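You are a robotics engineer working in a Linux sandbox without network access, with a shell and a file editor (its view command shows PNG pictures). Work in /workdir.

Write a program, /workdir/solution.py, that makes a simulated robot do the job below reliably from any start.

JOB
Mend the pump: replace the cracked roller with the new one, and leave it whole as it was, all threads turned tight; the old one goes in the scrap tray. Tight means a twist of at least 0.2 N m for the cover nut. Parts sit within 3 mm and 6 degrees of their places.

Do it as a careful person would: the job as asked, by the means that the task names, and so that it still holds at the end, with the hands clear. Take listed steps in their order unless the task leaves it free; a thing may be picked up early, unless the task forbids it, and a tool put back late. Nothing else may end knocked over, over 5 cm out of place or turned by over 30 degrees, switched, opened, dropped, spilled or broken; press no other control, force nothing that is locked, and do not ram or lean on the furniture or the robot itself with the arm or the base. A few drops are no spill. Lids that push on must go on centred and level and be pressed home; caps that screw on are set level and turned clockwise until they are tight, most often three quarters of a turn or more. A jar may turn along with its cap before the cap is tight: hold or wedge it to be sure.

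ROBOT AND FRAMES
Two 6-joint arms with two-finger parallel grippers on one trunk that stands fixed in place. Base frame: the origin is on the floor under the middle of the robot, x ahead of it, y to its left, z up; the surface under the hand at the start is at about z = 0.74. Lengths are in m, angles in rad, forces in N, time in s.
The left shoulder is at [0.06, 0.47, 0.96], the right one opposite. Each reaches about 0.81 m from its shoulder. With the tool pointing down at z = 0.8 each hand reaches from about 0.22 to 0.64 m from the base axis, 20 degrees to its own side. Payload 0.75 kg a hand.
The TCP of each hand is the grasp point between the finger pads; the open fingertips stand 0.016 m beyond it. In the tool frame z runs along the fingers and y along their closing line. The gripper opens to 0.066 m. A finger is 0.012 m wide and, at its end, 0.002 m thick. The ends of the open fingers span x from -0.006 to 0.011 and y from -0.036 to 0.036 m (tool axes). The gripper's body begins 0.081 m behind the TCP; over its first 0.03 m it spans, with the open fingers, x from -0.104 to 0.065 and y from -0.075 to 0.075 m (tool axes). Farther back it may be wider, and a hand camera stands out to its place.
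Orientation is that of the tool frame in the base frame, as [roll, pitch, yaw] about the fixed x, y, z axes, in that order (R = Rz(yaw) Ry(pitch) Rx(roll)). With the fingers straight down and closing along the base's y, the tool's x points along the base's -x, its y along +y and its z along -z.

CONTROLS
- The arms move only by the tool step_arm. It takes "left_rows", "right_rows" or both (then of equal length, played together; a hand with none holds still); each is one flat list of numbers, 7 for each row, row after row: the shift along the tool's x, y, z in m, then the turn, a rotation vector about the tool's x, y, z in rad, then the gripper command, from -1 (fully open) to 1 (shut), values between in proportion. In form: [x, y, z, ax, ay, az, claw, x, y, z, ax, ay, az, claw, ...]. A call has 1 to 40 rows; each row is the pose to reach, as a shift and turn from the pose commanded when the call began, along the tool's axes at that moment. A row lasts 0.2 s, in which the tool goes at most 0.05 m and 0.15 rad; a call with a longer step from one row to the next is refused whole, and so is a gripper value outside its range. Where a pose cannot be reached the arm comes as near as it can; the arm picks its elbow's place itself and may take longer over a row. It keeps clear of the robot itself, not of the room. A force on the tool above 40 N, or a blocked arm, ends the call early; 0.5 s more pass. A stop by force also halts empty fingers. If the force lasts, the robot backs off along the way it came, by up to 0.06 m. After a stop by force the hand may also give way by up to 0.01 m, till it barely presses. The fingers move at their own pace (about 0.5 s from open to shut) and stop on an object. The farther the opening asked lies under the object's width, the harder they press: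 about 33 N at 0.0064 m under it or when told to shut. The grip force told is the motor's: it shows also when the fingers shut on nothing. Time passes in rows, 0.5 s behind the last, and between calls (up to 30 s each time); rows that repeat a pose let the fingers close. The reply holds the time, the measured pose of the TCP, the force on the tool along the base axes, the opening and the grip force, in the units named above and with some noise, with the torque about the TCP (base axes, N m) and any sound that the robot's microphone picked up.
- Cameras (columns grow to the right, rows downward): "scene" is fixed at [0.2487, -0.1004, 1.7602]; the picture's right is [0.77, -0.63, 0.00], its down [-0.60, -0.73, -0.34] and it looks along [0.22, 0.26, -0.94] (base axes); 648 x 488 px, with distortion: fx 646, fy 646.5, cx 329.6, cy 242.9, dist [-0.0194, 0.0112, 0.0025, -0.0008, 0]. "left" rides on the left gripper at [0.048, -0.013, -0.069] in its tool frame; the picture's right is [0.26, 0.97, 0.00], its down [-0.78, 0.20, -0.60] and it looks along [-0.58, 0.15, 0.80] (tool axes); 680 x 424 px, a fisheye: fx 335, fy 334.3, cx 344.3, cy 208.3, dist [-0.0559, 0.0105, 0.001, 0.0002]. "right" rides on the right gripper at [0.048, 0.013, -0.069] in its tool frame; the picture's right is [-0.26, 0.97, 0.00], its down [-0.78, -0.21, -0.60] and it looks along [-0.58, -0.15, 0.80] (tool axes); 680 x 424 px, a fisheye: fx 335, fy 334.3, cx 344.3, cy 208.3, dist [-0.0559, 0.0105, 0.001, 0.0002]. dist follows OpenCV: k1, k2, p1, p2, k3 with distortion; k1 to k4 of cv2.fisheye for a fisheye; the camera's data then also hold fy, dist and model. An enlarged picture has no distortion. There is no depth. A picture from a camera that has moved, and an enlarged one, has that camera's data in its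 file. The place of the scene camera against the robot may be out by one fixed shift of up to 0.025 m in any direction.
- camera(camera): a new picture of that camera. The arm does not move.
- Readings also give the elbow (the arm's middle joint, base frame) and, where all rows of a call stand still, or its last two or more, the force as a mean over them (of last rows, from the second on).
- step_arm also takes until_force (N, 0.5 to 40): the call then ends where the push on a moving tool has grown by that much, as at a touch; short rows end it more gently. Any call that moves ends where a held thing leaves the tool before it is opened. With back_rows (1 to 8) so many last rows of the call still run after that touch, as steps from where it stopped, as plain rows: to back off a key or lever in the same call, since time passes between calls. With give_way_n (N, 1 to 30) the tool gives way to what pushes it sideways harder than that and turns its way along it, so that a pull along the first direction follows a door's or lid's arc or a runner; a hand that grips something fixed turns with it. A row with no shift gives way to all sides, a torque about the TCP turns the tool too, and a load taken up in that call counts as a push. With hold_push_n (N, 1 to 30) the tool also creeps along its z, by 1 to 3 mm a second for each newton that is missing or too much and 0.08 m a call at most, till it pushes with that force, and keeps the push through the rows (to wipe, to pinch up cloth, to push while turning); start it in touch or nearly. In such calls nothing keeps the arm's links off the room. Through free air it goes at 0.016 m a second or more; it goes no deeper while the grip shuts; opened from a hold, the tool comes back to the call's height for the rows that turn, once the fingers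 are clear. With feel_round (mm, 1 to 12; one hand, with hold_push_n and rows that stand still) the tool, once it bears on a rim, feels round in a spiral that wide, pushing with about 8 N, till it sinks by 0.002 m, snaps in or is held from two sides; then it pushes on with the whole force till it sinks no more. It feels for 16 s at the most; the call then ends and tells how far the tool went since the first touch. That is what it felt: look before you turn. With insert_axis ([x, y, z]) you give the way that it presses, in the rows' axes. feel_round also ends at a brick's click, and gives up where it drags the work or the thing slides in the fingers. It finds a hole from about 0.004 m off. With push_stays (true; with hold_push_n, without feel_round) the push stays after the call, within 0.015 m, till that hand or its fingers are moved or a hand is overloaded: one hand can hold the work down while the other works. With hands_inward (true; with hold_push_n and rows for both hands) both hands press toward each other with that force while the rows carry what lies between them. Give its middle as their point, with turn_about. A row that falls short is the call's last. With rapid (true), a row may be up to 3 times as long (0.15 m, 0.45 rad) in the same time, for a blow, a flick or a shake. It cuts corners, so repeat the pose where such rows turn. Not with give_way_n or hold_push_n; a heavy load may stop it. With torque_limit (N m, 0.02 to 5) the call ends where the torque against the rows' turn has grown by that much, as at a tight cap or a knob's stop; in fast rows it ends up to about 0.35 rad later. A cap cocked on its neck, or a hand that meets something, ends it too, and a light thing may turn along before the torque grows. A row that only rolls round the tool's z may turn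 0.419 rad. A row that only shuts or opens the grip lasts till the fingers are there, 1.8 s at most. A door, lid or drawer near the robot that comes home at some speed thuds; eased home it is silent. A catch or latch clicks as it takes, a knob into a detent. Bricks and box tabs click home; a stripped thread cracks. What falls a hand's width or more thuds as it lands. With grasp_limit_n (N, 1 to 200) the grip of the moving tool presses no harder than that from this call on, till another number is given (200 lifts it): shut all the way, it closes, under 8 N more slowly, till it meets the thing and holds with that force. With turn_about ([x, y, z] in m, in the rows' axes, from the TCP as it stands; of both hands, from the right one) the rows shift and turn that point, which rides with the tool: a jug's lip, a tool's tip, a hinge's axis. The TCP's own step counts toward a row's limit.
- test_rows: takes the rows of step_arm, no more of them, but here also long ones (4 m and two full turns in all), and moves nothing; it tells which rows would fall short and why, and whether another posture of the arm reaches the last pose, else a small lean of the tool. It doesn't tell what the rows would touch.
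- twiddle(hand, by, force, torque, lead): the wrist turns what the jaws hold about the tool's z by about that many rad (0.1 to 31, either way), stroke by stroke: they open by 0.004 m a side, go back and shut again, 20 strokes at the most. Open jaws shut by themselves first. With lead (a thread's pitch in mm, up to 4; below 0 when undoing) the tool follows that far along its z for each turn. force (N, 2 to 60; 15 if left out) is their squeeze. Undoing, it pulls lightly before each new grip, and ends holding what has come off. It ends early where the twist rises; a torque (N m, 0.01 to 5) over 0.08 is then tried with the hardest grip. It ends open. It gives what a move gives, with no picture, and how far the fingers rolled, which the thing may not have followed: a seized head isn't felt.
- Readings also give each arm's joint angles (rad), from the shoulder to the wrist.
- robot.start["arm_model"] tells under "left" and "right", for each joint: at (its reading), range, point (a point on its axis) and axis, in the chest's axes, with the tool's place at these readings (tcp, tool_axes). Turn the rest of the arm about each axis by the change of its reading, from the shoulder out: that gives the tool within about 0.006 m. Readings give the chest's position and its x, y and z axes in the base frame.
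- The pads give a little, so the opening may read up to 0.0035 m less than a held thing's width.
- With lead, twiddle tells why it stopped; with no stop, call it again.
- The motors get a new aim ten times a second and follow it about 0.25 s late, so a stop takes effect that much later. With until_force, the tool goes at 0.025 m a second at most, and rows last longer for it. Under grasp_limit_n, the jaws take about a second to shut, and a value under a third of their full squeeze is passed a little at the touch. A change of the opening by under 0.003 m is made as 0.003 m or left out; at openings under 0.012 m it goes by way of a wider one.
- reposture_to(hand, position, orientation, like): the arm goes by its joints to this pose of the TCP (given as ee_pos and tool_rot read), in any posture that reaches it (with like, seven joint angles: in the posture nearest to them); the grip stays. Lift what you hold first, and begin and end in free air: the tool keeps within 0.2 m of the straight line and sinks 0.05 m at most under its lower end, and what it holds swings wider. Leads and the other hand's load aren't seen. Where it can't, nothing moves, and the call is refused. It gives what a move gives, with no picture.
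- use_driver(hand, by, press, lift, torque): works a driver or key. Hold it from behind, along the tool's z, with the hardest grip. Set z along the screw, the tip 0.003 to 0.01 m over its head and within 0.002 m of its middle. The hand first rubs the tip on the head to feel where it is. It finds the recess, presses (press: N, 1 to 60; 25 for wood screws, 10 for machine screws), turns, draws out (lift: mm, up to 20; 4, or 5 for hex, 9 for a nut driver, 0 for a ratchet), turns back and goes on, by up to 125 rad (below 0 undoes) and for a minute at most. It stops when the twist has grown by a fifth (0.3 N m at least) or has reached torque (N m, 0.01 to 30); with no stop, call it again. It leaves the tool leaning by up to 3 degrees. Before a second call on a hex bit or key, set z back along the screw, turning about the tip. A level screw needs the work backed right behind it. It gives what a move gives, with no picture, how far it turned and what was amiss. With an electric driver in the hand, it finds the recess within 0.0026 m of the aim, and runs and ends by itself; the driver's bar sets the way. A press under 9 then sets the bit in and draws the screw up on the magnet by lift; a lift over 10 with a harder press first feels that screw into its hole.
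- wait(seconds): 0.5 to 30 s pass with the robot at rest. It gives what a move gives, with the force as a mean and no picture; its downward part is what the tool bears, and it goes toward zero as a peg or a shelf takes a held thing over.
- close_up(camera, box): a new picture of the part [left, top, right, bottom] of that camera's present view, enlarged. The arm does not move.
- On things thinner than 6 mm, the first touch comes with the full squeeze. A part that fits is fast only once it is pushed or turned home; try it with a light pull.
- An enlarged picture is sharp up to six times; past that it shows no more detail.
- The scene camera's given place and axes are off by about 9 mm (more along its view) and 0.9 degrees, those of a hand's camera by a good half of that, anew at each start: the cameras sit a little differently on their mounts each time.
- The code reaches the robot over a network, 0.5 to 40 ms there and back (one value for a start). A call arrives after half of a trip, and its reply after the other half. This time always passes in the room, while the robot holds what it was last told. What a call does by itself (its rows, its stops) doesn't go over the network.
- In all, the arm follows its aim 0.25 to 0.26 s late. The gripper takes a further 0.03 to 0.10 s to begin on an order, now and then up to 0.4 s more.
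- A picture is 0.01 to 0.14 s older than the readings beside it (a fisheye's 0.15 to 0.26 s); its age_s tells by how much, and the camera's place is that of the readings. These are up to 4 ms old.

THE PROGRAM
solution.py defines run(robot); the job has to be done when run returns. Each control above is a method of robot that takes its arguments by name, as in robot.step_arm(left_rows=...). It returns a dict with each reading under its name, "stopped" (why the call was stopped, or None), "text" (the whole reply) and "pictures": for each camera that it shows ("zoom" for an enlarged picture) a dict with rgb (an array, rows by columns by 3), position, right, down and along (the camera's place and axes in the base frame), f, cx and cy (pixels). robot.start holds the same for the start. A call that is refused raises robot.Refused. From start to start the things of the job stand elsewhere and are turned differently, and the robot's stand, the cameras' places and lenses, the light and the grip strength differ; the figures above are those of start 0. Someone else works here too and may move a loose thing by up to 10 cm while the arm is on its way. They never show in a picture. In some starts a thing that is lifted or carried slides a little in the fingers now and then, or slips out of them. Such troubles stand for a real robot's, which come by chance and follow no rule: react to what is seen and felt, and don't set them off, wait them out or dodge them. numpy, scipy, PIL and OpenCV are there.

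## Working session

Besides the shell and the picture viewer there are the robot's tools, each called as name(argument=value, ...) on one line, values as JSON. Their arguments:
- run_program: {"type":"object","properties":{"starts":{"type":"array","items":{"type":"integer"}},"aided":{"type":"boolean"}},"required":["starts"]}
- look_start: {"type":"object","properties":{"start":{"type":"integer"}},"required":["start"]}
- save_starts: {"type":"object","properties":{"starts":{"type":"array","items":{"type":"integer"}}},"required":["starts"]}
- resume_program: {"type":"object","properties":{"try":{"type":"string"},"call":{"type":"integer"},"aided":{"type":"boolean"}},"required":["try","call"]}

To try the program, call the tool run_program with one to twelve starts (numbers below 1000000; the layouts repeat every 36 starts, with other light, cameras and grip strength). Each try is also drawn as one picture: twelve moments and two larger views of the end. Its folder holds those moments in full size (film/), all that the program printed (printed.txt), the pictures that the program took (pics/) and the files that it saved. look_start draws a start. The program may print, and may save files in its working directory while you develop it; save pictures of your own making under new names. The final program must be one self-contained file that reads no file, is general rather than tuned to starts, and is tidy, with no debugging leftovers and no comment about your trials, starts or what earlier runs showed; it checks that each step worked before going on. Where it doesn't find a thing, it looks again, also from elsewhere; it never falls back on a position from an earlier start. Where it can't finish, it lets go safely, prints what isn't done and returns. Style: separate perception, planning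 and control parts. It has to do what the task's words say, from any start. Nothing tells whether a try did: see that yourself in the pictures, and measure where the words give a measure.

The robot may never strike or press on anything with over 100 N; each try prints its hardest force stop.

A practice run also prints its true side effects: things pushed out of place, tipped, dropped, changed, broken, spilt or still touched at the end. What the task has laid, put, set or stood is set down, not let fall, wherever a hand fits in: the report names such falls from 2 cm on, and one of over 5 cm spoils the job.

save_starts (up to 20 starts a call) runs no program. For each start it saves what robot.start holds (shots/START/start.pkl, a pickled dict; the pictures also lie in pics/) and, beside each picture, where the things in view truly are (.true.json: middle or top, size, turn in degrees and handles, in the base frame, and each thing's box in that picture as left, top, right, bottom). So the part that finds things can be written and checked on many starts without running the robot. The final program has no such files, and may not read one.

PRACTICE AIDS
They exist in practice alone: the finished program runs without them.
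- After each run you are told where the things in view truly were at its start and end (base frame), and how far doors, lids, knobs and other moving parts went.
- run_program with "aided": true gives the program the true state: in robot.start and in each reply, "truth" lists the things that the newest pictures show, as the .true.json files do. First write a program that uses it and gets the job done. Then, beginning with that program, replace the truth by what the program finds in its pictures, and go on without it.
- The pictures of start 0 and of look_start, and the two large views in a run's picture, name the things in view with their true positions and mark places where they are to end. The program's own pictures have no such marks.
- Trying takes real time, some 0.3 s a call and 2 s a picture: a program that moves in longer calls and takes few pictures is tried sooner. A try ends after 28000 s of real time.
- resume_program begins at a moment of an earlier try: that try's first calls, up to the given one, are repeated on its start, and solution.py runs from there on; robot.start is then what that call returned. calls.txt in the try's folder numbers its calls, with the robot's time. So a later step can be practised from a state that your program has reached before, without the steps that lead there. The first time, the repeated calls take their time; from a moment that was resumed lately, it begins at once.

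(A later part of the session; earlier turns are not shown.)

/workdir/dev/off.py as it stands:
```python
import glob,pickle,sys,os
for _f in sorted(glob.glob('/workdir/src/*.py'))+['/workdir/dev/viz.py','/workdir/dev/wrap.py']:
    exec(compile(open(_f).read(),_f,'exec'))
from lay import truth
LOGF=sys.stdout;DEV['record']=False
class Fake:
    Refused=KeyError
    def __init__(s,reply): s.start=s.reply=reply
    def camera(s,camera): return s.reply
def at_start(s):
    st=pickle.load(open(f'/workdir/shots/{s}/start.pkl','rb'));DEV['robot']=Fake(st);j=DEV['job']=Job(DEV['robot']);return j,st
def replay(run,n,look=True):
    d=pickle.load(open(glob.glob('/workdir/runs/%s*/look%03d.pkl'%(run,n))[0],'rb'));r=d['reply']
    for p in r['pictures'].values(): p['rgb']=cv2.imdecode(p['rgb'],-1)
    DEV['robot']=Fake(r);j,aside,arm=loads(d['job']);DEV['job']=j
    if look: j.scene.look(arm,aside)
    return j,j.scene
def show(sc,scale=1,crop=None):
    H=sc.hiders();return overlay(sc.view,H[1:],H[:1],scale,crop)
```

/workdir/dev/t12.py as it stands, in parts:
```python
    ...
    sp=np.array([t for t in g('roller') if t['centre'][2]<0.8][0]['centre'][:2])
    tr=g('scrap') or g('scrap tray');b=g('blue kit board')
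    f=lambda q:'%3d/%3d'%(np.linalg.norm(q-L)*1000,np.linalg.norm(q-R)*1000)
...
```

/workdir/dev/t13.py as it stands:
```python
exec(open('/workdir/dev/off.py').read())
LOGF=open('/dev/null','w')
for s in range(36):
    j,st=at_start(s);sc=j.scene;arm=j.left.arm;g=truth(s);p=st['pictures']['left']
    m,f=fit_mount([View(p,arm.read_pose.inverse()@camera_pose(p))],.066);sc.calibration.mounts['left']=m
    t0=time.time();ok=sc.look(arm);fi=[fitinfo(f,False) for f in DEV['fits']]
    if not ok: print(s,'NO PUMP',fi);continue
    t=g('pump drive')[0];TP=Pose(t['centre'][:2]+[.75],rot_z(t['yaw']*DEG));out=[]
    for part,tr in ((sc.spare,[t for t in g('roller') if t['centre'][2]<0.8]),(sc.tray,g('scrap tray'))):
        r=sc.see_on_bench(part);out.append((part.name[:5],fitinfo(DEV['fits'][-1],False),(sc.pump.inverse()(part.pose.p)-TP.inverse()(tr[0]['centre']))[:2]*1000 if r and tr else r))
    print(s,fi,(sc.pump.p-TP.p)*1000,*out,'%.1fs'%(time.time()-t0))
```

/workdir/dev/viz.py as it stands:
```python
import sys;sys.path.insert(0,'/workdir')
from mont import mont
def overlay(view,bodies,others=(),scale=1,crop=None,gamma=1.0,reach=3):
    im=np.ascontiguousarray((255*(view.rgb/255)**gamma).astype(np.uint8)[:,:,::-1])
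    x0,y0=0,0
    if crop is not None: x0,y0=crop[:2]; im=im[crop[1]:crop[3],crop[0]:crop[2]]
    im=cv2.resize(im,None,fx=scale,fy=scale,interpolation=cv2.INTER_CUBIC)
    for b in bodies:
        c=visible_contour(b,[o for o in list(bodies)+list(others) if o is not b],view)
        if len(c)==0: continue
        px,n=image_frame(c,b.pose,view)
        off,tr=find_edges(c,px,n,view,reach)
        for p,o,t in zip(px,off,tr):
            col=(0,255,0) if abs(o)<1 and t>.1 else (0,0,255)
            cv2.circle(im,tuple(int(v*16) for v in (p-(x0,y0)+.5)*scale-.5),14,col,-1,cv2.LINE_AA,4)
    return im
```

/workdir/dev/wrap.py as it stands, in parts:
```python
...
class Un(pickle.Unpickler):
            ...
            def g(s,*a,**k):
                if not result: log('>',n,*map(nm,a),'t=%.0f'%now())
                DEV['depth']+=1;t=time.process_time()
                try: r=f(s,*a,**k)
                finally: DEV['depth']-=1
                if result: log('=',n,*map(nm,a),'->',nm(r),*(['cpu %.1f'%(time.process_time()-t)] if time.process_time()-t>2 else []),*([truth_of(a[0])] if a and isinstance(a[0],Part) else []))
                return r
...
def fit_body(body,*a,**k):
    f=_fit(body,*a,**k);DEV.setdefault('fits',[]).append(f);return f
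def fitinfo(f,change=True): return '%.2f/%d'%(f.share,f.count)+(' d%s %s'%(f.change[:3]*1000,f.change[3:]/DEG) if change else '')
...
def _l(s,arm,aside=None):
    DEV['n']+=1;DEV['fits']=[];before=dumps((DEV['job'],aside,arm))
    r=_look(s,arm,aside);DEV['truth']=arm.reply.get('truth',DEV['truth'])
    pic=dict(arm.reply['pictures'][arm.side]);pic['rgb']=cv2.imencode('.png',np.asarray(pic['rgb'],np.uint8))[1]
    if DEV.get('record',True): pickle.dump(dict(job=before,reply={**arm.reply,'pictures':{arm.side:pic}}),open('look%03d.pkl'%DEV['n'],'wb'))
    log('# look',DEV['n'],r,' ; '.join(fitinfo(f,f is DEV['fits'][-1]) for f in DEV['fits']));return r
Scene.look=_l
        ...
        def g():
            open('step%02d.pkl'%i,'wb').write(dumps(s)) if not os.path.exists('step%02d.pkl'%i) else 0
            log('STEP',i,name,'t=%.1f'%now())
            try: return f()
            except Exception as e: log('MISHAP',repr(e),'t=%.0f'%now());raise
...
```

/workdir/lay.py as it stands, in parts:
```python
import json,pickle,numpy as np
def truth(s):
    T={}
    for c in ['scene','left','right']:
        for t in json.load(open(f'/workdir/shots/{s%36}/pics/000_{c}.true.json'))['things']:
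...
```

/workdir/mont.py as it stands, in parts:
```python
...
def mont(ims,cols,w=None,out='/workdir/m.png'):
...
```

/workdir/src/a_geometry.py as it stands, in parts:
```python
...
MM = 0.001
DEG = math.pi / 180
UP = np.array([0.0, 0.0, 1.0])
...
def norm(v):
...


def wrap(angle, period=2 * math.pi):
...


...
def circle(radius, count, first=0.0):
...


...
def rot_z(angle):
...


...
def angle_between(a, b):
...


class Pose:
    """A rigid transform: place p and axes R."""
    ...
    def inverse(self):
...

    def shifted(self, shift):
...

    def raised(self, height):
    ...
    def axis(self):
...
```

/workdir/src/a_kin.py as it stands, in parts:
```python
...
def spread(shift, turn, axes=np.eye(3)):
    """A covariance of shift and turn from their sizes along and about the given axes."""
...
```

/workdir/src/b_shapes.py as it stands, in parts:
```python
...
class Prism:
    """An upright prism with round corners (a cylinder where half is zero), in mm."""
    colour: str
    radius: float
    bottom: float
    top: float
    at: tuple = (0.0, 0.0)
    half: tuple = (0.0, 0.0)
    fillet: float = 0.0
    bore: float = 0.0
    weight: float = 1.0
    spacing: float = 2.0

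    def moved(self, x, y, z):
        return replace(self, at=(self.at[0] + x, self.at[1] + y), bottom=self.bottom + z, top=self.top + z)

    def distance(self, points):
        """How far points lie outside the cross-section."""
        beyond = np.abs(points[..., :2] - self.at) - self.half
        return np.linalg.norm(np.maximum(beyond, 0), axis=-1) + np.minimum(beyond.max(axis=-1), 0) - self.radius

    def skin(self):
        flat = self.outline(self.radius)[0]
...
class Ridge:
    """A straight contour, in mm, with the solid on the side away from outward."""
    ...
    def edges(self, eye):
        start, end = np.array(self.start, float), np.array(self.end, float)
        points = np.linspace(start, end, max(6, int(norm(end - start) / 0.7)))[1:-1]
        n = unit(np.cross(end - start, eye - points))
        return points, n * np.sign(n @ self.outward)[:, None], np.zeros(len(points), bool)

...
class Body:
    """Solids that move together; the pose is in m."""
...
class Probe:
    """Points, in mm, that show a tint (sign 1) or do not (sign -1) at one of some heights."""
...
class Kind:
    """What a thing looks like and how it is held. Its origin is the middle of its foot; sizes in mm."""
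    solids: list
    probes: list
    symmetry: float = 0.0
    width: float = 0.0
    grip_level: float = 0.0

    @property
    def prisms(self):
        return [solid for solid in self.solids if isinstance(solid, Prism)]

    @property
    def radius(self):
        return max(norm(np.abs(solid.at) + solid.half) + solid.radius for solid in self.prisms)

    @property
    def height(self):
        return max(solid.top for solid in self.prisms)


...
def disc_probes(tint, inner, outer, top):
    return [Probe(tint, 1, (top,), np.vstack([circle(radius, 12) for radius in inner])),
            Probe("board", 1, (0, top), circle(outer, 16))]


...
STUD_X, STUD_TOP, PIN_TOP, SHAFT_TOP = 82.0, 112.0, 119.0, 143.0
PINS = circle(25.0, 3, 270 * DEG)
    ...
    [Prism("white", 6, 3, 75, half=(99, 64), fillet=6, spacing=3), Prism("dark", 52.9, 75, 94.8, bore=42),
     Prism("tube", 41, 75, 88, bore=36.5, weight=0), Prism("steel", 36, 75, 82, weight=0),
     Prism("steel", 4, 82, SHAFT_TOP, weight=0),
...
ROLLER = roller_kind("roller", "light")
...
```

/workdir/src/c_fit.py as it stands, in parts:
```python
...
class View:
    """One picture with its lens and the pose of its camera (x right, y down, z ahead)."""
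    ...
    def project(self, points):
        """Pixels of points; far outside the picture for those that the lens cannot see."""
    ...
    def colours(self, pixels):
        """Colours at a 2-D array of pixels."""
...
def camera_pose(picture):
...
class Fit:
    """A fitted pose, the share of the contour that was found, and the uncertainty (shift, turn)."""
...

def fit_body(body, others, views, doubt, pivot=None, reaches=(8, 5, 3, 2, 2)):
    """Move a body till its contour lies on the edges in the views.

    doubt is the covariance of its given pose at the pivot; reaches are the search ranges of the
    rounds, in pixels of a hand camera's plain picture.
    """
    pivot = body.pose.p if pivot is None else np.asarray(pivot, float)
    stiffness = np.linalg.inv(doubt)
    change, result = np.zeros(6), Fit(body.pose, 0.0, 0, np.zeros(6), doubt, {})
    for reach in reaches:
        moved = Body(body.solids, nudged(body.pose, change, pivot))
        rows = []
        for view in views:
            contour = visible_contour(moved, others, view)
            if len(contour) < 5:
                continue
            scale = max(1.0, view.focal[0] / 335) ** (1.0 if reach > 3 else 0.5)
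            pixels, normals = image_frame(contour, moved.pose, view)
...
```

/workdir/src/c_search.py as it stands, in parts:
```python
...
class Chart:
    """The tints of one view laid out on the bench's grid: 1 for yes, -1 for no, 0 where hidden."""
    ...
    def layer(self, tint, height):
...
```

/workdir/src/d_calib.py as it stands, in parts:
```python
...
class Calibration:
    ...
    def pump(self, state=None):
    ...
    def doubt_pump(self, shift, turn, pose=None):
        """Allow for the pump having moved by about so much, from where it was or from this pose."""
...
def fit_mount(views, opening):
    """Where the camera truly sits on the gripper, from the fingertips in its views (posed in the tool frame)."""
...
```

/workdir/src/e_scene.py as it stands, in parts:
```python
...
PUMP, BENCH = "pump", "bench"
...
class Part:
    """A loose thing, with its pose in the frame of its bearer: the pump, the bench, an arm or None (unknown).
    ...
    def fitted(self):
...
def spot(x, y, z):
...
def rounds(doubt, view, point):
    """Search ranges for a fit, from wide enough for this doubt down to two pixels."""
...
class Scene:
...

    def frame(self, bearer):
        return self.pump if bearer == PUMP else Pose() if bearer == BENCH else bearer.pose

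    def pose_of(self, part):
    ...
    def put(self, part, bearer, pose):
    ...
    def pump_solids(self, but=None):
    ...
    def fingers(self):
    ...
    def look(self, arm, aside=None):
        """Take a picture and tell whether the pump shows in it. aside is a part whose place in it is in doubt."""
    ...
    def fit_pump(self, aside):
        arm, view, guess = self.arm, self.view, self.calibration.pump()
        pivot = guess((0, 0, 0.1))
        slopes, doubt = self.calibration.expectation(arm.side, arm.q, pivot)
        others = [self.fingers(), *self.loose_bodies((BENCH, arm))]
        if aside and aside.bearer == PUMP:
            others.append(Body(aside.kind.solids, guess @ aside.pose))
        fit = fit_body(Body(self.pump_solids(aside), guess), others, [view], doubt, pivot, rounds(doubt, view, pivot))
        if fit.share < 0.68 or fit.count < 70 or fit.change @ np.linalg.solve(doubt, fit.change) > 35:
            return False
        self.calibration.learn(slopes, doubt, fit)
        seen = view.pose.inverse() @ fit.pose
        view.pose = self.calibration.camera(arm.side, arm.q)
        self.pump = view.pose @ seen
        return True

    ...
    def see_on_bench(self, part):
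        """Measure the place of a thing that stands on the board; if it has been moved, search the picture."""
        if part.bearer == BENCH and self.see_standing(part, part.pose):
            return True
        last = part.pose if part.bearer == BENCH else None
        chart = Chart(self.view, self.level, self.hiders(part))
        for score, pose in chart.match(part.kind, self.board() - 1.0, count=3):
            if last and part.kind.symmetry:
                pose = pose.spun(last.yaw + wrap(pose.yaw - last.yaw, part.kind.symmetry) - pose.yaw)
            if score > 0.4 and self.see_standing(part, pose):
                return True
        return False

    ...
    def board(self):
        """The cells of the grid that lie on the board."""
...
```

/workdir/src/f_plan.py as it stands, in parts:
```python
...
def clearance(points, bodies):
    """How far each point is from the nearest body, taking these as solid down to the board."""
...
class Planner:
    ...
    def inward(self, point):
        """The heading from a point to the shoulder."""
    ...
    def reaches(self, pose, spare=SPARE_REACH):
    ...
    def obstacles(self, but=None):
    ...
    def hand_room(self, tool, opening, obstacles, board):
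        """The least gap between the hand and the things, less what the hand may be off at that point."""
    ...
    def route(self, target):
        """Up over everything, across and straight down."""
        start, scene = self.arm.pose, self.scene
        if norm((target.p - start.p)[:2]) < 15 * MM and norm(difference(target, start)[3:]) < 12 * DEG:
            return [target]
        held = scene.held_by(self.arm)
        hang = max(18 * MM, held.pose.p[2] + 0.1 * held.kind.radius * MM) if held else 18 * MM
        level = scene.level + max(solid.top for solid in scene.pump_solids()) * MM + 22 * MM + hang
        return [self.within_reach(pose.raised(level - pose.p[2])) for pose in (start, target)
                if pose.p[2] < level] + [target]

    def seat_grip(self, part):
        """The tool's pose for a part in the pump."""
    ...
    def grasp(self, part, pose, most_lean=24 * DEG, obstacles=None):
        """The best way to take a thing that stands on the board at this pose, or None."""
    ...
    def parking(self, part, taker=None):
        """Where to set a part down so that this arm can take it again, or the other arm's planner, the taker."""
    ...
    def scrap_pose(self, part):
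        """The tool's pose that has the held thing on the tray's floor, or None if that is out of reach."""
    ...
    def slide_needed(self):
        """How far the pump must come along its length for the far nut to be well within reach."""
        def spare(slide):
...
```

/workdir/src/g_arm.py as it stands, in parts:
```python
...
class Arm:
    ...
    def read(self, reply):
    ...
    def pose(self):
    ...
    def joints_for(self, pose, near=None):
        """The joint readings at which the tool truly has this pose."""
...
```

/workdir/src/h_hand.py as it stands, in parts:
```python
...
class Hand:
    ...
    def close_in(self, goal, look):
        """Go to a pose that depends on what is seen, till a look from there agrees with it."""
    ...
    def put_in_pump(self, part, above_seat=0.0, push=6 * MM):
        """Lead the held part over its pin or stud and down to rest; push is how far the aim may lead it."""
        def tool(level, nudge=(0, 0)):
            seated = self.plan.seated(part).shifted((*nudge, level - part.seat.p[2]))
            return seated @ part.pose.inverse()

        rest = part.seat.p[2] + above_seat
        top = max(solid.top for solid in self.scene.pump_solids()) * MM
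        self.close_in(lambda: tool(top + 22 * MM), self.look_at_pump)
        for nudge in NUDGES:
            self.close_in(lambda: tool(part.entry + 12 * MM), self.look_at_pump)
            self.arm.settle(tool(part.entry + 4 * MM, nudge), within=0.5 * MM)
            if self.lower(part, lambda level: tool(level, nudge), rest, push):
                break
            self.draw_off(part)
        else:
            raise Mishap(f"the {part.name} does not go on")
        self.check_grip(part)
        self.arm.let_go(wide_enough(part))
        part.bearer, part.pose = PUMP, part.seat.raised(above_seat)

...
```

View /workdir/m.png

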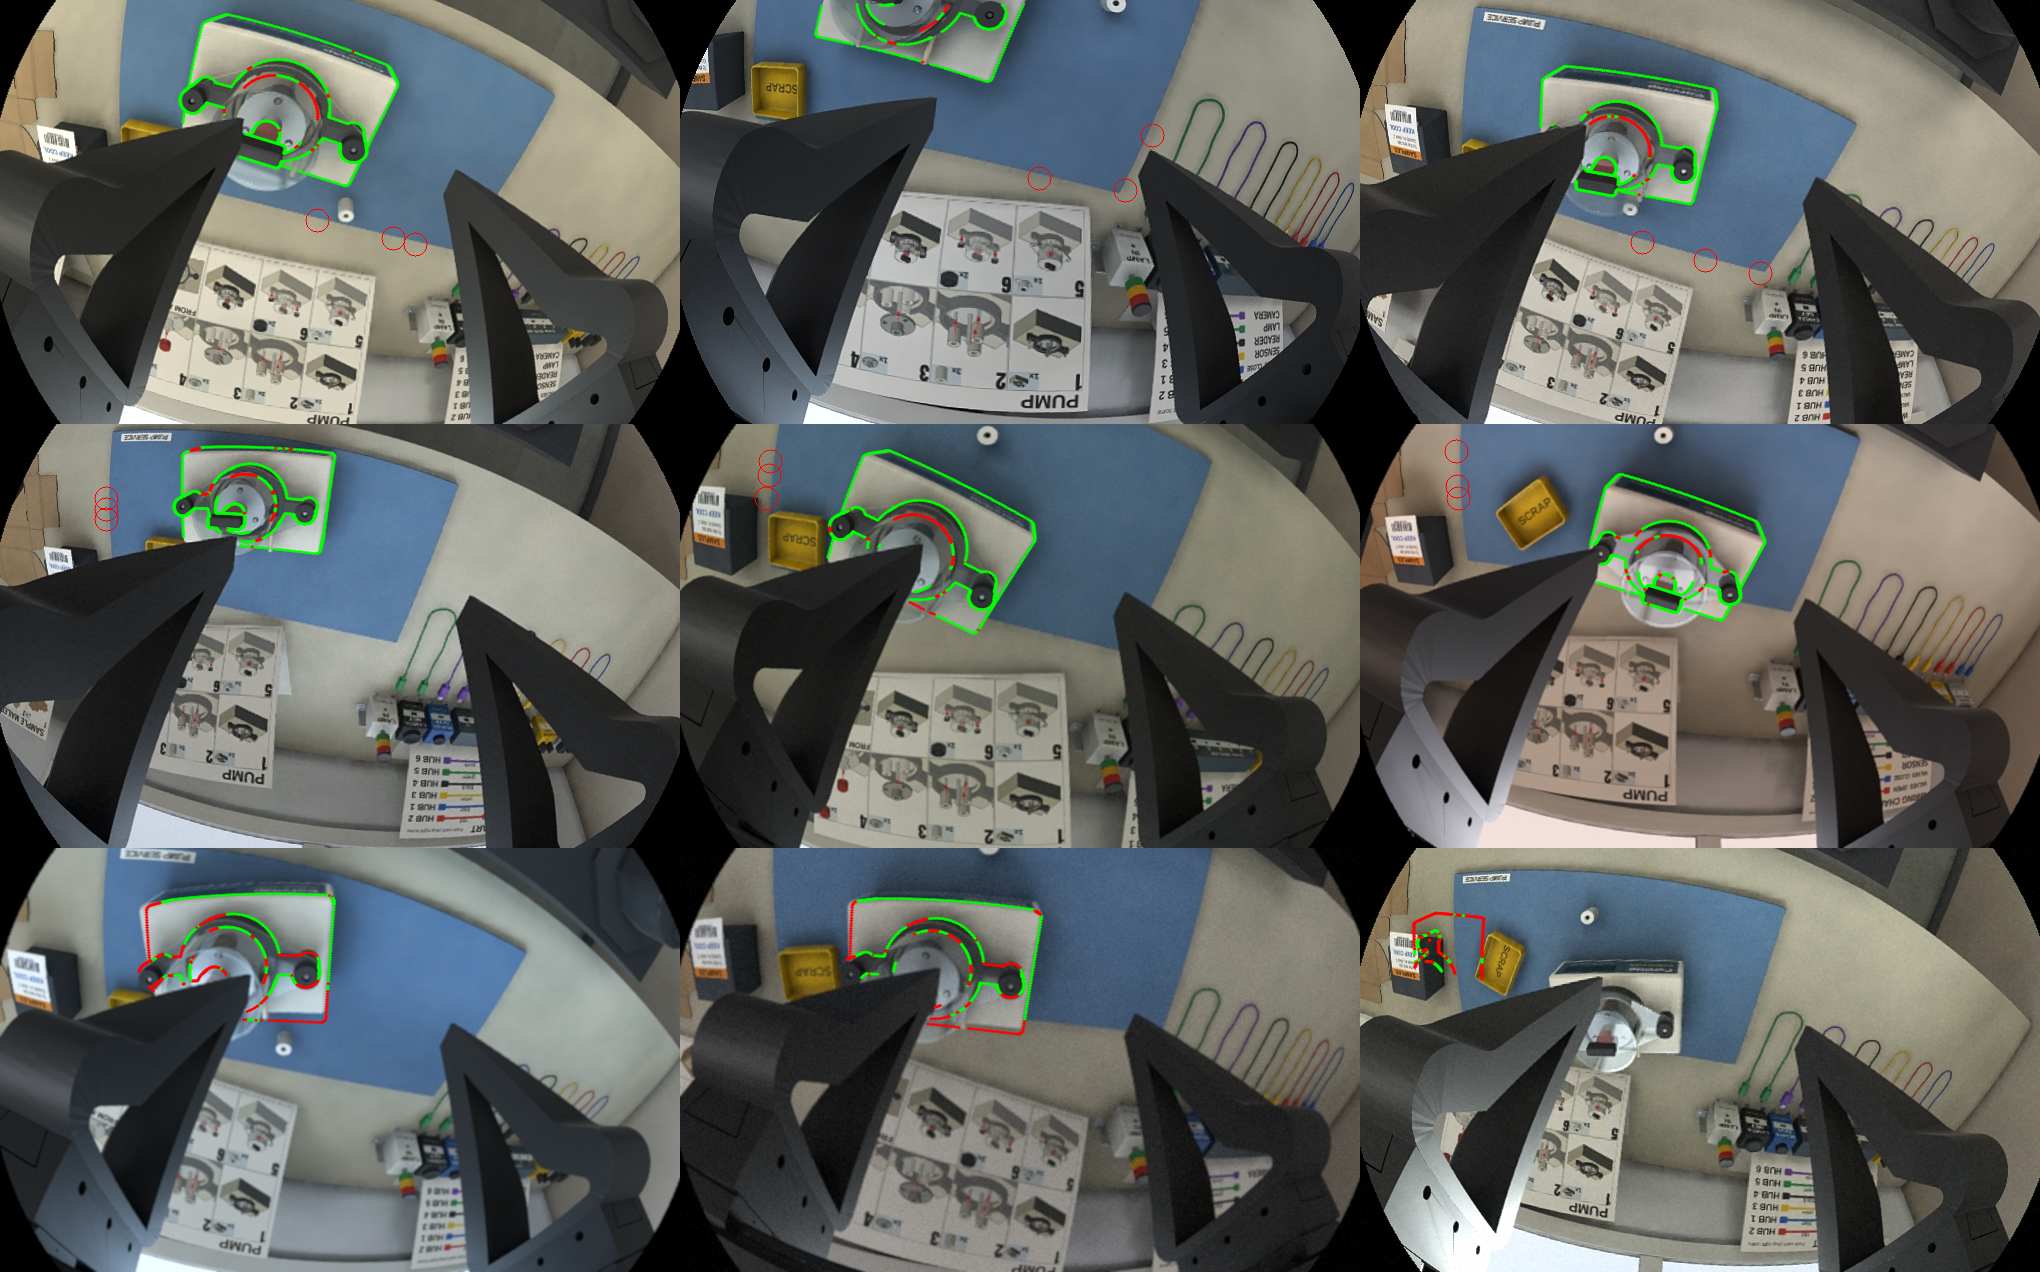

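```bash
cd /workdir; python3 - <<'E'
def sub(f,a,b):
    s=open(f).read();assert a in s,(f,a);open(f,'w').write(s.replace(a,b,1))
sub('src/b_shapes.py','Probe("board", 1, (0, top), circle(outer, 16))]','Probe("board", 1, (top,), circle(outer, 16))]')
sub('src/c_fit.py','''def fit_body(body, others, views, doubt, pivot=None, reaches=(8, 5, 3, 2, 2)):
    """Move a body till its contour lies on the edges in the views.

    doubt is the covariance of its given pose at the pivot; reaches are the search ranges of the
    rounds, in pixels of a hand camera's plain picture.
    """
    pivot = body.pose.p if pivot is None else np.asarray(pivot, float)
    stiffness = np.linalg.inv(doubt)
    change, result = np.zeros(6), Fit(body.pose, 0.0, 0, np.zeros(6), doubt, {})
''','''def fit_body(body, others, views, doubt, pivot, reaches, change=np.zeros(6)):
    """Move a body till its contour lies on the edges in the views.

    doubt is the covariance of its given pose at the pivot, change the first try; reaches are the
    search ranges of the rounds, in pixels of a hand camera's plain picture.
    """
    stiffness = np.linalg.inv(doubt)
    result = Fit(body.pose, 0.0, 0, np.zeros(6), doubt, {})
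''')
sub('src/e_scene.py','''        fit = fit_body(Body(self.pump_solids(aside), guess), others, [view], doubt, pivot, rounds(doubt, view, pivot))
''','''        body, reaches = Body(self.pump_solids(aside), guess), rounds(doubt, view, pivot)
        starts = [np.zeros(6)]
        if reaches[0] > 12:
            starts += [np.concatenate([side * 7 * MM * axis, np.zeros(3)]) for axis in np.eye(3) for side in (1, -1)]
        fit = max((fit_body(body, others, [view], doubt, pivot, reaches, start) for start in starts),
                  key=lambda fit: fit.count)
''')
sub('src/e_scene.py','self.board() - 1.0, count=3','self.board() - 1.0, count=5')
sub('dev/wrap.py',"""' ; '.join(fitinfo(f,f is DEV['fits'][-1]) for f in DEV['fits']))""","""len(DEV['fits']),*[fitinfo(max(DEV['fits'],key=lambda f:f.count))] if DEV['fits'] else [])""")
sub('dev/t13.py',"fi=[fitinfo(f,False) for f in DEV['fits']]","fi=sorted(round(f.share*100) for f in DEV['fits'])[::-1][:7]")
E
python3 dev/t13.py 2>&1 | sed "s/array//g;s/'//g"
```

```text
0 [91, 91, 91, 91, 91, 91, 91] [ 2.3 -1.7  4.8] (new r, 0.95/171, ([-1.9,  0.2])) (scrap, 0.95/171, False) 1.4s
1 [94, 94, 94, 94, 94, 94, 94] [3.3 2.4 2. ] (new r, 0.92/162, ([-1. ,  0.6])) (scrap, 0.79/157, True) 1.5s
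2 [90, 90, 90, 90, 90, 90, 90] [ 4.1 -6.2  1.5] (new r, 0.85/128, ([-1.2,  0.7])) (scrap, 0.85/128, False) 1.4s
3 [88, 88, 88, 88, 88, 88, 88] [-5.3  1.2  1.7] (new r, 0.84/150, ([ 0. , -0.5])) (scrap, 0.84/150, False) 1.4s
4 [93, 93, 92, 92, 92, 92, 92] [ 1.1  0.1 -0.5] (new r, 0.95/73, ([-0.1,  0.3])) (scrap, 0.95/73, False) 1.3s
5 [90, 90, 90, 90, 90, 90, 90] [ 0.9 -1.3 -2.8] (new r, 0.11/14, False) (scrap, 0.36/27, False) 1.6s
6 [92, 92, 92, 92, 92, 91, 91] [ 0.5 -2.  -0.8] (new r, 0.88/158, ([-0.5, -1.6])) (scrap, 0.88/158, False) 1.5s
7 [91, 91, 91, 91, 91, 91, 91] [3.8 6.6 0.7] (new r, 0.99/177, ([-0.5,  2.2])) (scrap, 0.99/177, False) 1.5s
8 [71, 71, 71, 71, 70, 70, 70] [-9.7 -7.5 -2.8] (new r, 0.95/171, ([-1.5, -3.6])) (scrap, 0.95/171, False) 1.4s
9 [91, 91, 91, 91, 91, 91, 91] [-4.8 -5.2 -2.8] (new r, 0.94/168, ([-0.7,  2.1])) (scrap, 0.63/81, ([-1.4, 16.6])) 1.6s
10 [84, 84, 84, 84, 84, 84, 84] [-0.1  4.6 -0.3] (new r, 0.83/149, ([-0.5,  0.7])) (scrap, 0.83/149, False) 1.5s
11 [91, 91, 91, 91, 91, 90, 90] [ 2.2 -8.4  0.3] (new r, 0.82/146, ([-1.6,  1.8])) (scrap, 0.85/115, ([0.8, 2.7])) 1.3s
12 NO PUMP [53, 53, 53, 53, 53, 52, 52]
13 [89, 89, 89, 89, 89, 89, 89] [-2.3 -2.3  3. ] (new r, 0.93/160, ([0.2, 0.3])) (scrap, 0.90/179, True) 1.6s
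14 [90, 90, 90, 90, 89, 89, 89] [1.9 2.9 6.8] (new r, 0.80/142, ([0.1, 0.5])) (scrap, 0.23/44, False) 1.6s
15 [91, 91, 91, 90, 90, 90, 90] [-1.7 -5.4  0.7] (new r, 0.77/129, ([-1.2,  0.3])) (scrap, 0.77/129, False) 1.5s
16 NO PUMP [63, 63, 63, 62, 62, 62, 62]
17 [90, 90, 90, 90, 90, 90, 89] [-0.6 -3.2  0.8] (new r, 0.96/171, ([-0.7, -0.5])) (scrap, 0.96/97, True) 1.4s
18 [90, 90, 90, 90, 90, 90, 90] [1.  0.  1.3] (new r, 0.33/58, False) (scrap, 0.33/58, False) 1.6s
19 [91, 91, 91, 91, 91, 91, 91] [3.6 6.4 2.3] (new r, 0.46/82, False) (scrap, 0.46/82, False) 1.6s
20 [86, 86, 86, 86, 86, 86, 86] [8.7 2.9 0.7] (new r, 0.87/150, ([0.4, 0.1])) (scrap, 0.87/150, False) 1.4s
21 [88, 88, 88, 88, 88, 88, 88] [-5.  -7.  -3.8] (new r, 0.76/84, ([1.4, 0. ])) (scrap, 0.76/84, False) 1.4s
22 [94, 94, 94, 94, 94, 94, 94] [1.8 1.2 0.9] (new r, 0.94/162, ([-0.4, -1.1])) (scrap, 0.63/55, ([13.9, -2.3])) 1.5s
23 [88, 88, 88, 88, 88, 87, 87] [ 2.7 12.8  6. ] (new r, 0.77/92, ([-0.9,  0.9])) (scrap, 0.99/196, ([2.2, 2.4])) 1.5s
24 [89, 89, 89, 89, 89, 89, 89] [-6.7 -7.4 -2.6] (new r, 0.20/30, False) (scrap, 0.20/30, False) 1.5s
25 [88, 88, 88, 88, 88, 88, 88] [-0.9 -0.9 -2.5] (new r, 0.89/160, ([-0.8,  0.1])) (scrap, 0.89/160, False) 1.6s
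26 [93, 93, 93, 93, 93, 93, 93] [-2.4  1.7 -0.7] (new r, 0.16/27, False) (scrap, 1.00/198, True) 1.7s
27 [82, 82, 82, 82, 82, 82, 82] [ 2.3 -0.4  6.1] (new r, 0.92/162, ([-0.5, -1.1])) (scrap, 0.92/162, False) 1.5s
28 [88, 88, 87, 87, 87, 87, 87] [-0.2  5.5 -4.9] (new r, 0.96/171, ([1.1, 1.2])) (scrap, 0.96/171, False) 1.6s
29 [90, 90, 90, 90, 90, 90, 90] [ 2.8 -0.8  2.9] (new r, 0.93/162, ([ 0.5, -0.5])) (scrap, 0.93/162, False) 1.6s
30 NO PUMP [35, 34, 34, 33, 33, 33, 33]
31 [90, 90, 90, 90, 90, 90, 90] [-5.  -0.3  2.4] (new r, 0.98/175, ([-1. ,  0.8])) (scrap, 0.98/175, False) 1.6s
32 [88, 88, 88, 88, 88, 88, 88] [8.  6.9 0.2] (new r, 0.87/156, ([0.2, 1.8])) (scrap, 0.73/144, True) 1.6s
33 [90, 90, 89, 89, 89, 89, 89] [-12.2  -2.4  -2.4] (new r, 0.90/160, ([-1.8,  1.4])) (scrap, 0.90/160, False) 1.7s
34 [83, 83, 83, 83, 83, 83, 83] [-3.8  0.1 -0.4] (new r, 0.96/173, ([-0.6,  0.4])) (scrap, 0.94/76, ([0.7, 3.9])) 1.7s
35 [85, 85, 85, 85, 85, 85, 84] [-1.1 -1.6 -4.1] (new r, 0.90/162, ([-0.7,  1.5])) (scrap, 0.90/162, False) 1.6s
```

```bash
cd /workdir; cat > dev/t15.py <<'E'
exec(open('/workdir/dev/off.py').read())
LOGF=open('/dev/null','w');ims=[]
for s in map(int,sys.argv[1:]):
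    j,st=at_start(s);sc=j.scene;arm=j.left.arm;g=truth(s);p=st['pictures']['left']
    m,f=fit_mount([View(p,arm.read_pose.inverse()@camera_pose(p))],.066);sc.calibration.mounts['left']=m
    ok=sc.look(arm);f=max(DEV['fits'],key=lambda f:f.count);print(s,fitinfo(f))
    t=g('pump drive')[0];TP=Pose(t['centre'][:2]+[.75],rot_z(t['yaw']*DEG))
    for dz in (0,-.015,-.03):
      f2=fit_body(Body(sc.pump_solids(),f.pose.raised(dz)),[sc.fingers()],[sc.view],spread(.03,.1),f.pose((0,0,.1)),(12,8,5,3,2,2));print('  ',fitinfo(f2),(f2.pose.p-TP.p)*1000,f2.pose.axis[:2]/DEG)
    ims+=[overlay(sc.view,[Body(sc.pump_solids(),k.pose)],[sc.fingers()],2,(120,20,400,220)) for k in (f,f2)]
mont(ims,2)
E
python3 dev/t15.py 12 16 8
```

```text
12 0.53/343 d[ 5.6 -1.1  0.1] [-0.7 -5.7 -2.8]
   0.53/336 d[-0.8  0.2  2.2] [-1.2 -0.6 -0.3] [-26.4 -31.4   3. ] [-6.2  2.1]
   0.52/333 d[-1.   0.6 17.1] [-1.2 -0.6 -0.3] [-26.4 -31.4   2.9] [-6.2  2.1]
   0.43/309 d[ 3.4 -5.2  0.1] [ 3.6 -0.4  0.4] [-22.2 -26.6 -29. ] [-6.  -2.7]
16 0.63/353 d[-14.9 -11.6  -0.7] [ 1.  -7.7 -4.6]
   0.64/359 d[-0.8  0.1  1.3] [-0.4 -0.5 -0.1] [15.6 -2.   1.6] [-8.2 -0.3]
   0.63/354 d[-0.8  0.1 16. ] [-0.3 -0.4 -0.1] [15.6 -1.8  1.4] [-8.1 -0.4]
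   0.63/352 d[-0.6  0.1 30.4] [-0.1 -0.3 -0. ] [15.7 -1.5  0.8] [-8.  -0.6]
8 0.71/363 d[  6.1  -4.8 -15.9] [ 3.1 -2.1 -3.2]
   0.72/367 d[-14.9 -11.6  16.3] [-2.3  1.   1.2] [-9.7 -7.   0.5] [-1.1 -0.8]
   0.72/367 d[-14.5 -11.   31. ] [-2.3  1.1  1.2] [-9.7 -7.1  0.2] [-1.1 -0.8]
   0.72/365 d[-14.2 -10.4  46. ] [-2.3  1.1  1.2] [-9.7 -7.1  0.2] [-1.1 -0.8]
```

View /workdir/m.png

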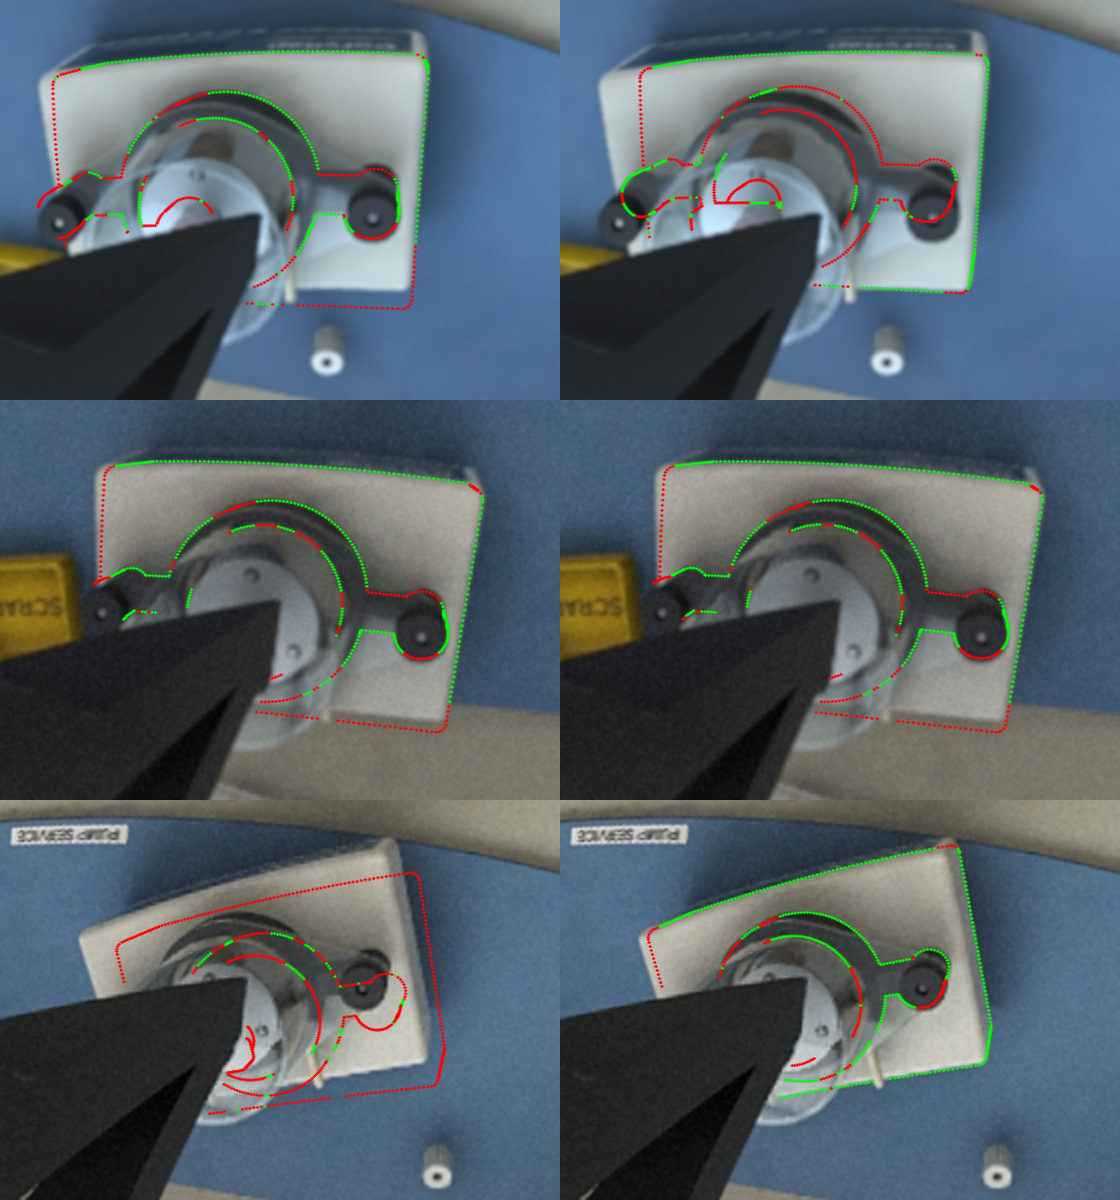

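```bash
cd /workdir; cat > dev/t16.py <<'E'
exec(open('/workdir/dev/off.py').read())
LOGF=open('/dev/null','w');ims=[]
for s in map(int,sys.argv[1:]):
    j,st=at_start(s);sc=j.scene;arm=j.left.arm;g=truth(s);p=st['pictures']['left']
    m,f=fit_mount([View(p,arm.read_pose.inverse()@camera_pose(p))],.066);sc.calibration.mounts['left']=m
    ok=sc.look(arm)
    X,Z=np.meshgrid(np.arange(-110,110,.33),np.arange(80,-5,-.33))
    im=np.ascontiguousarray(np.clip(1.5*sc.view.colours(sc.view.project(sc.pump(np.dstack([X,0*X-70,Z])*MM))),0,255).astype(np.uint8)[:,:,::-1])
    for x in range(-100,101,10):
        for z in range(0,81,10): cv2.circle(im,(int((x+110)/.33),int((80-z)/.33)),2 if x%50 else 3,(0,0,255),-1)
    ims.append(im);print(s,sc.pump.inverse()(sc.view.pose.p)*1000)
mont(ims,2)
E
python3 dev/t16.py 0 18 23 28 11 32
```

```text
0 [ -17.4 -142.1  393.5]
18 [ -64.4 -177.7  428.8]
23 [  34.8 -198.3  453.7]
28 [-178.8  -79.9  391. ]
11 [ -66.8 -216.   425. ]
32 [ -81.4 -133.2  401. ]
```

View /workdir/m.png

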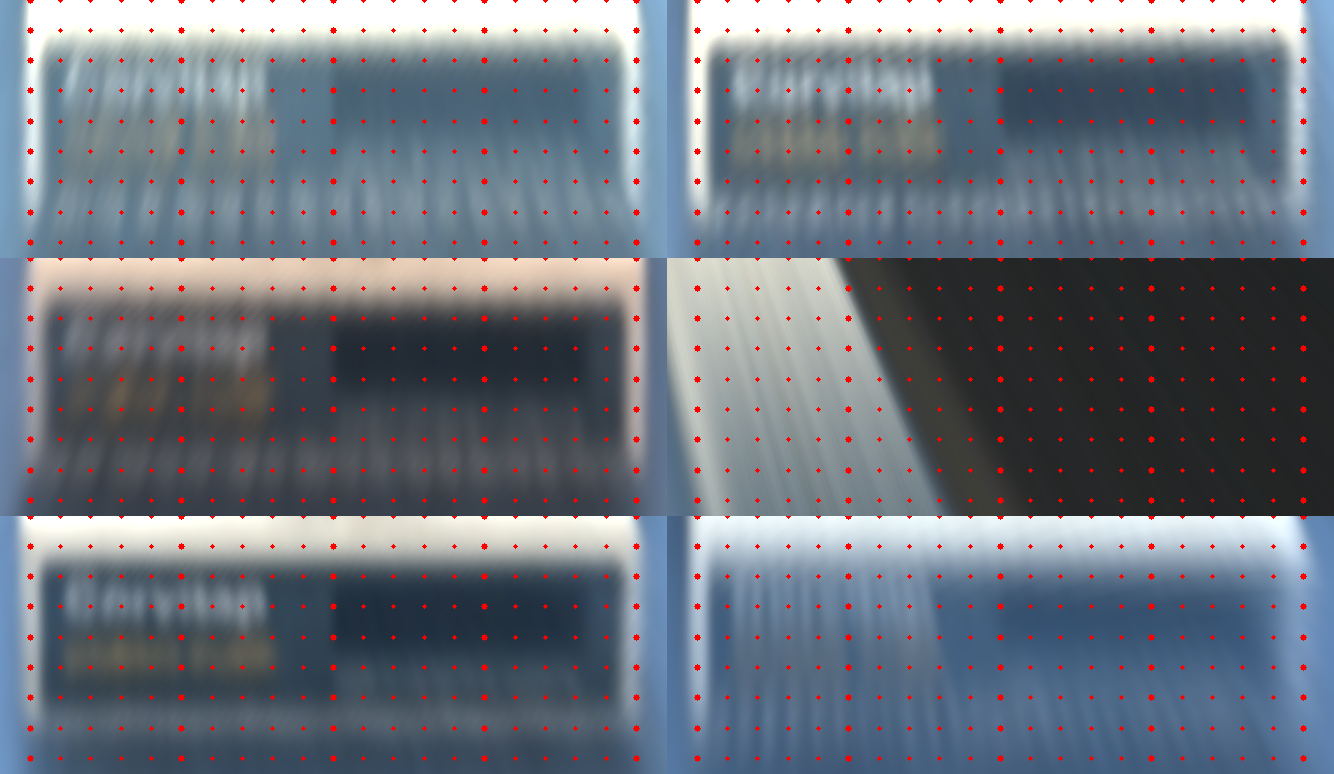

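```bash
cd /workdir; python3 - <<'E'
def sub(f,a,b):
    s=open(f).read();assert a in s,(f,a);open(f,'w').write(s.replace(a,b,1))
sub('src/b_shapes.py','''     Prism("tube", 41,''','''     Prism("dark", 0.2, 0, 64.5, at=(0, -70), half=(96, 0.1), weight=0),
     Ridge((-94, -70.3, 64.5), (94, -70.3, 64.5), (0, 0, 1), "dark", weight=0.3, spacing=3),
     Prism("tube", 41,''')
sub('src/b_shapes.py','''    weight: float = 1.0

    def edges(self, eye):
        start, end''','''    weight: float = 1.0
    spacing: float = 0.7

    def edges(self, eye):
        start, end''')
sub('src/b_shapes.py','int(norm(end - start) / 0.7)','int(norm(end - start) / self.spacing)')
sub('src/e_scene.py','''        body, reaches = Body(self.pump_solids(aside), guess), rounds(doubt, view, pivot)
        starts = [np.zeros(6)]
        if reaches[0] > 12:
            starts += [np.concatenate([side * 7 * MM * axis, np.zeros(3)]) for axis in np.eye(3) for side in (1, -1)]
        fit = max((fit_body(body, others, [view], doubt, pivot, reaches, start) for start in starts),
                  key=lambda fit: fit.count)
''','''        fit = fit_body(Body(self.pump_solids(aside), guess), others, [view], doubt, pivot, rounds(doubt, view, pivot))
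''')
sub('src/c_fit.py','reaches, change=np.zeros(6)):','reaches):')
sub('src/c_fit.py','''pivot, change the first try; reaches are the
    search ranges of the rounds, in pixels''','''pivot; reaches are the search ranges of the
    rounds, in pixels''')
sub('src/c_fit.py','''    result = Fit(body.pose, 0.0''','''    change, result = np.zeros(6), Fit(body.pose, 0.0''')
sub('src/e_scene.py','''    def frame(self''','''    @property
    def pump_height(self):
        return max([SHAFT_TOP * MM] + [part.pose.p[2] + part.kind.height * MM
                                       for part in self.parts if part.bearer == PUMP])

    def frame(self''')
sub('src/f_plan.py','max(solid.top for solid in scene.pump_solids()) * MM','scene.pump_height')
sub('src/h_hand.py','''        top = max(solid.top for solid in self.scene.pump_solids()) * MM
        self.close_in(lambda: tool(top + 22 * MM)''','''        self.close_in(lambda: tool(self.scene.pump_height + 22 * MM)''')
E
python3 dev/t13.py 2>&1 | sed "s/array//g;s/'//g" | cut -c1-32 | paste - - -
cat > dev/t17.py <<'E'
exec(open('/workdir/dev/off.py').read())
LOGF=open('/dev/null','w');ims=[]
def tp(t): return Pose(t.get('centre',t.get('top'))[:2]+[.75],rot_z(t['yaw']*DEG))
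for s in map(int,sys.argv[1:]) if sys.argv[1:] else range(36):
    j,st=at_start(s);sc=j.scene;arm=j.left.arm;g=truth(s);P=j.left.plan;t0=time.time()
    sc.pump=tp(g('pump drive')[0]);sc.calibration.doubt_pump(0,0,sc.pump)
    sc.put(sc.spare,BENCH,tp([t for t in g('roller') if t['centre'][2]<0.8][0]));sc.put(sc.tray,BENCH,tp((g('scrap') or g('scrap tray'))[0]))
    B=tp(g('blue kit board')[0]) if g('blue kit board') else None
    if B is None:
        v=View(st['pictures']['scene']);fl=Chart(v,.75,[]).layer('board',0);sc.floor=fl;bd=sc.board()
    else:
        l=B.inverse()(np.dstack([GRID,GRID[...,:1]*0]));bd=(abs(l[...,0])<.297)&(abs(l[...,1])<.157)
    pts=np.column_stack([GRID.reshape(-1,2),np.full(GRID.size//2,.75)])
    sc.floor=np.where(bd&(clearance(pts,P.obstacles()).reshape(bd.shape)>.012),1.,-1.)
    out=[s];d=P.slide_needed();out.append('slide %d'%(d*1000));sc.pump=sc.pump.shifted(-d*sc.pump.R[:,0])
    def hold(p,h=j.left,T=None):
        T=T or h.plan.seat_grip(p);h.arm.q=wrap(h.arm.joints_for(T));sc.put(p,h.arm,sc.pose_of(p))
    try:
        for p in (*sc.nuts,sc.cover,sc.cap,sc.plate):
            if not P.reaches(P.seat_grip(p),.01): out.append('UNREACH '+p.name)
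            hold(p);sc.put(p,BENCH,P.parking(p))
        sc.cracked.seat=spot(0,-25,82);sc.cracked.fitted();sc.parts+=[Part('r',ROLLER,spot(*q,82)).fitted() for q in PINS[1:]];hold(sc.cracked)
        T=P.scrap_pose(sc.cracked)
        if T: out.append('L%d'%(angle_between(T.axis,-UP)/DEG))
        else:
            q=P.parking(sc.cracked,j.right.plan);out.append('hand%d'%(angle_between(q.axis,UP)/DEG));sc.put(sc.cracked,BENCH,Pose(q.p));T=j.right.plan.grasp(sc.cracked,sc.cracked.pose);out.append('Rg%d'%(angle_between(T.axis,-UP)/DEG));hold(sc.cracked,j.right,T)
            T=j.right.plan.scrap_pose(sc.cracked);out.append('R%d'%(angle_between(T.axis,-UP)/DEG) if T else 'NO R');sc.put(sc.cracked,BENCH,Pose(q.p))
        T=P.grasp(sc.spare,sc.spare.pose);out.append('spare %d h%d room %d'%(angle_between(T.axis,-UP)/DEG,wrap(T.yaw-P.inward(T.p))/DEG,1000*P.hand_room(T,.033,P.obstacles(sc.spare),sc.board())) if T else 'NO SPARE GRASP')
    except Mishap as e: out.append(str(e))
    print(*out,'%.0fs'%(time.time()-t0))
    im=np.dstack([sc.board()*150+50,bd*0+50,bd*0+50]).astype(np.uint8)
    for b,c in [(b,(255,255,255)) for b in P.obstacles()]: im[clearance(pts,[b]).reshape(bd.shape)<0]=c
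    im[np.abs(np.linalg.norm(GRID-(.06,.47),axis=2)-.58)<.002]=(0,0,255)
    im=np.ascontiguousarray(im[30:180,50:300][::-1,::-1]);cv2.putText(im,str(s),(3,14),0,.5,(0,255,0));ims.append(im)
mont(ims,6,250)
E
python3 dev/t17.py
```

```text
0 [91] [ 2.4 -1.7  4.9] (new r, 	1 [94] [3.4 2.4 2. ] (new r, 0.9	2 [90] [ 4.2 -6.2  1.6] (new r, 
3 [88] [-5.3  1.2  1.7] (new r, 	4 [93] [ 1.1  0.1 -0.5] (new r, 	5 [90] [ 0.9 -1.3 -2.8] (new r, 
6 [92] [ 0.6 -2.  -0.7] (new r, 	7 [91] [3.8 6.6 0.7] (new r, 1.0	8 [70] [-10.2  -9.4  -2.2] (new 
9 [92] [-4.7 -5.2 -2.8] (new r, 	10 [84] [-0.   4.6 -0.2] (new r,	11 [92] [ 2.  -8.3  0.2] (new r,
12 NO PUMP [53, 52]	13 [89] [-2.2 -2.4  3.1] (new r,	14 [87] [1.8 2.9 6.8] (new r, 0.
15 [91] [-1.6 -5.4  0.8] (new r,	16 NO PUMP [62, 62]	17 [90] [-0.4 -3.3  1. ] (new r,
18 [90] [0.9 0.  1.3] (new r, 0.	19 [91] [3.7 6.4 2.3] (new r, 0.	20 [86] [8.5 3.  0.6] (new r, 0.
21 [87] [-5.  -7.1 -3.7] (new r,	22 [94] [1.8 1.2 0.9] (new r, 0.	23 [88] [ 2.6 12.8  6. ] (new r,
24 [89] [-6.7 -7.4 -2.5] (new r,	25 [89] [-0.7 -1.  -2.4] (new r,	26 [93] [-2.4  1.7 -0.7] (new r,
27 [76] [ 2.3 -0.4  6.1] (new r,	28 [87] [-0.2  5.5 -4.9] (new r,	29 [90] [ 2.8 -0.7  2.8] (new r,
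30 NO PUMP [37, 20]	31 [90] [-5.  -0.3  2.4] (new r,	32 [88] [8.3 6.9 0.4] (new r, 0.
33 [90] [-12.2  -2.4  -2.4] (new	34 [83] [-3.9  0.2 -0.4] (new r,	35 [85] [-1.1 -1.5 -4.1] (new r,
Still running in the background as job /tmp/bash_jobs.1000/0a8b8225214e (pid 3657).
```

```bash
cd /workdir; J=/tmp/bash_jobs.1000/0a8b8225214e; kill -- -$(cat $J/pid); tail -n +13 $J/stdout; cat $J/stderr; (timeout 100 python3 -u dev/t17.py 0 1 2 3 4 5 6 7 8 9 10 11 12 13) ; python3 dev/t15.py 12 16 8
```

```text
0 slide 0 hand0 Rg0 R3 spare 0 h0 room 19 20s
1 slide 0 L13 spare 0 h-90 room 2 22s
2 slide 0 L14 spare 0 h0 room 17 18s
3 slide 0 L12 spare 0 h0 room 19 17s
4 slide 0 L18 spare 0 h0 room 19 16s
12 0.53/340 d[ 5.6 -1.1  0.2] [-0.7 -5.7 -2.9]
   0.53/336 d[-0.8  0.2  2.1] [-1.2 -0.6 -0.3] [-26.4 -31.4   3. ] [-6.2  2.1]
   0.53/337 d[-0.9  0.6 17. ] [-1.2 -0.6 -0.3] [-26.3 -31.5   2.8] [-6.2  2.1]
   0.42/303 d[ 3.3 -5.1  0.8] [ 3.5 -0.4  0.4] [-22.3 -26.7 -28.3] [-6.  -2.6]
16 0.62/350 d[ 3.1 -2.5 -0.5] [ 0.8 -7.7 -1.9]
   0.64/358 d[-0.6  0.   1. ] [-0.4 -0.4 -0.1] [15.6 -2.   1.5] [-8.1 -0.3]
   0.65/360 d[-0.8  0.2 16. ] [-0.4 -0.5 -0.1] [15.6 -2.   1.5] [-8.2 -0.3]
   0.63/353 d[-0.5 -0.1 30. ] [ 0.  -0.3  0. ] [15.7 -1.4  0.5] [-8.  -0.7]
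8 0.70/355 d[  5.8  -5.2 -15.5] [ 3.4 -2.3 -3.1]
   0.71/363 d[-14.6 -12.6  15.9] [-2.9  1.4  1.2] [-10.2  -9.    0.4] [-0.9 -0.4]
   0.72/365 d[-14.4 -12.   30.9] [-2.8  1.4  1.2] [-10.2  -9.    0.4] [-1.  -0.5]
   0.72/366 d[-13.9 -11.2  45.7] [-2.9  1.4  1.2] [-10.2  -9.    0.3] [-0.9 -0.5]
```

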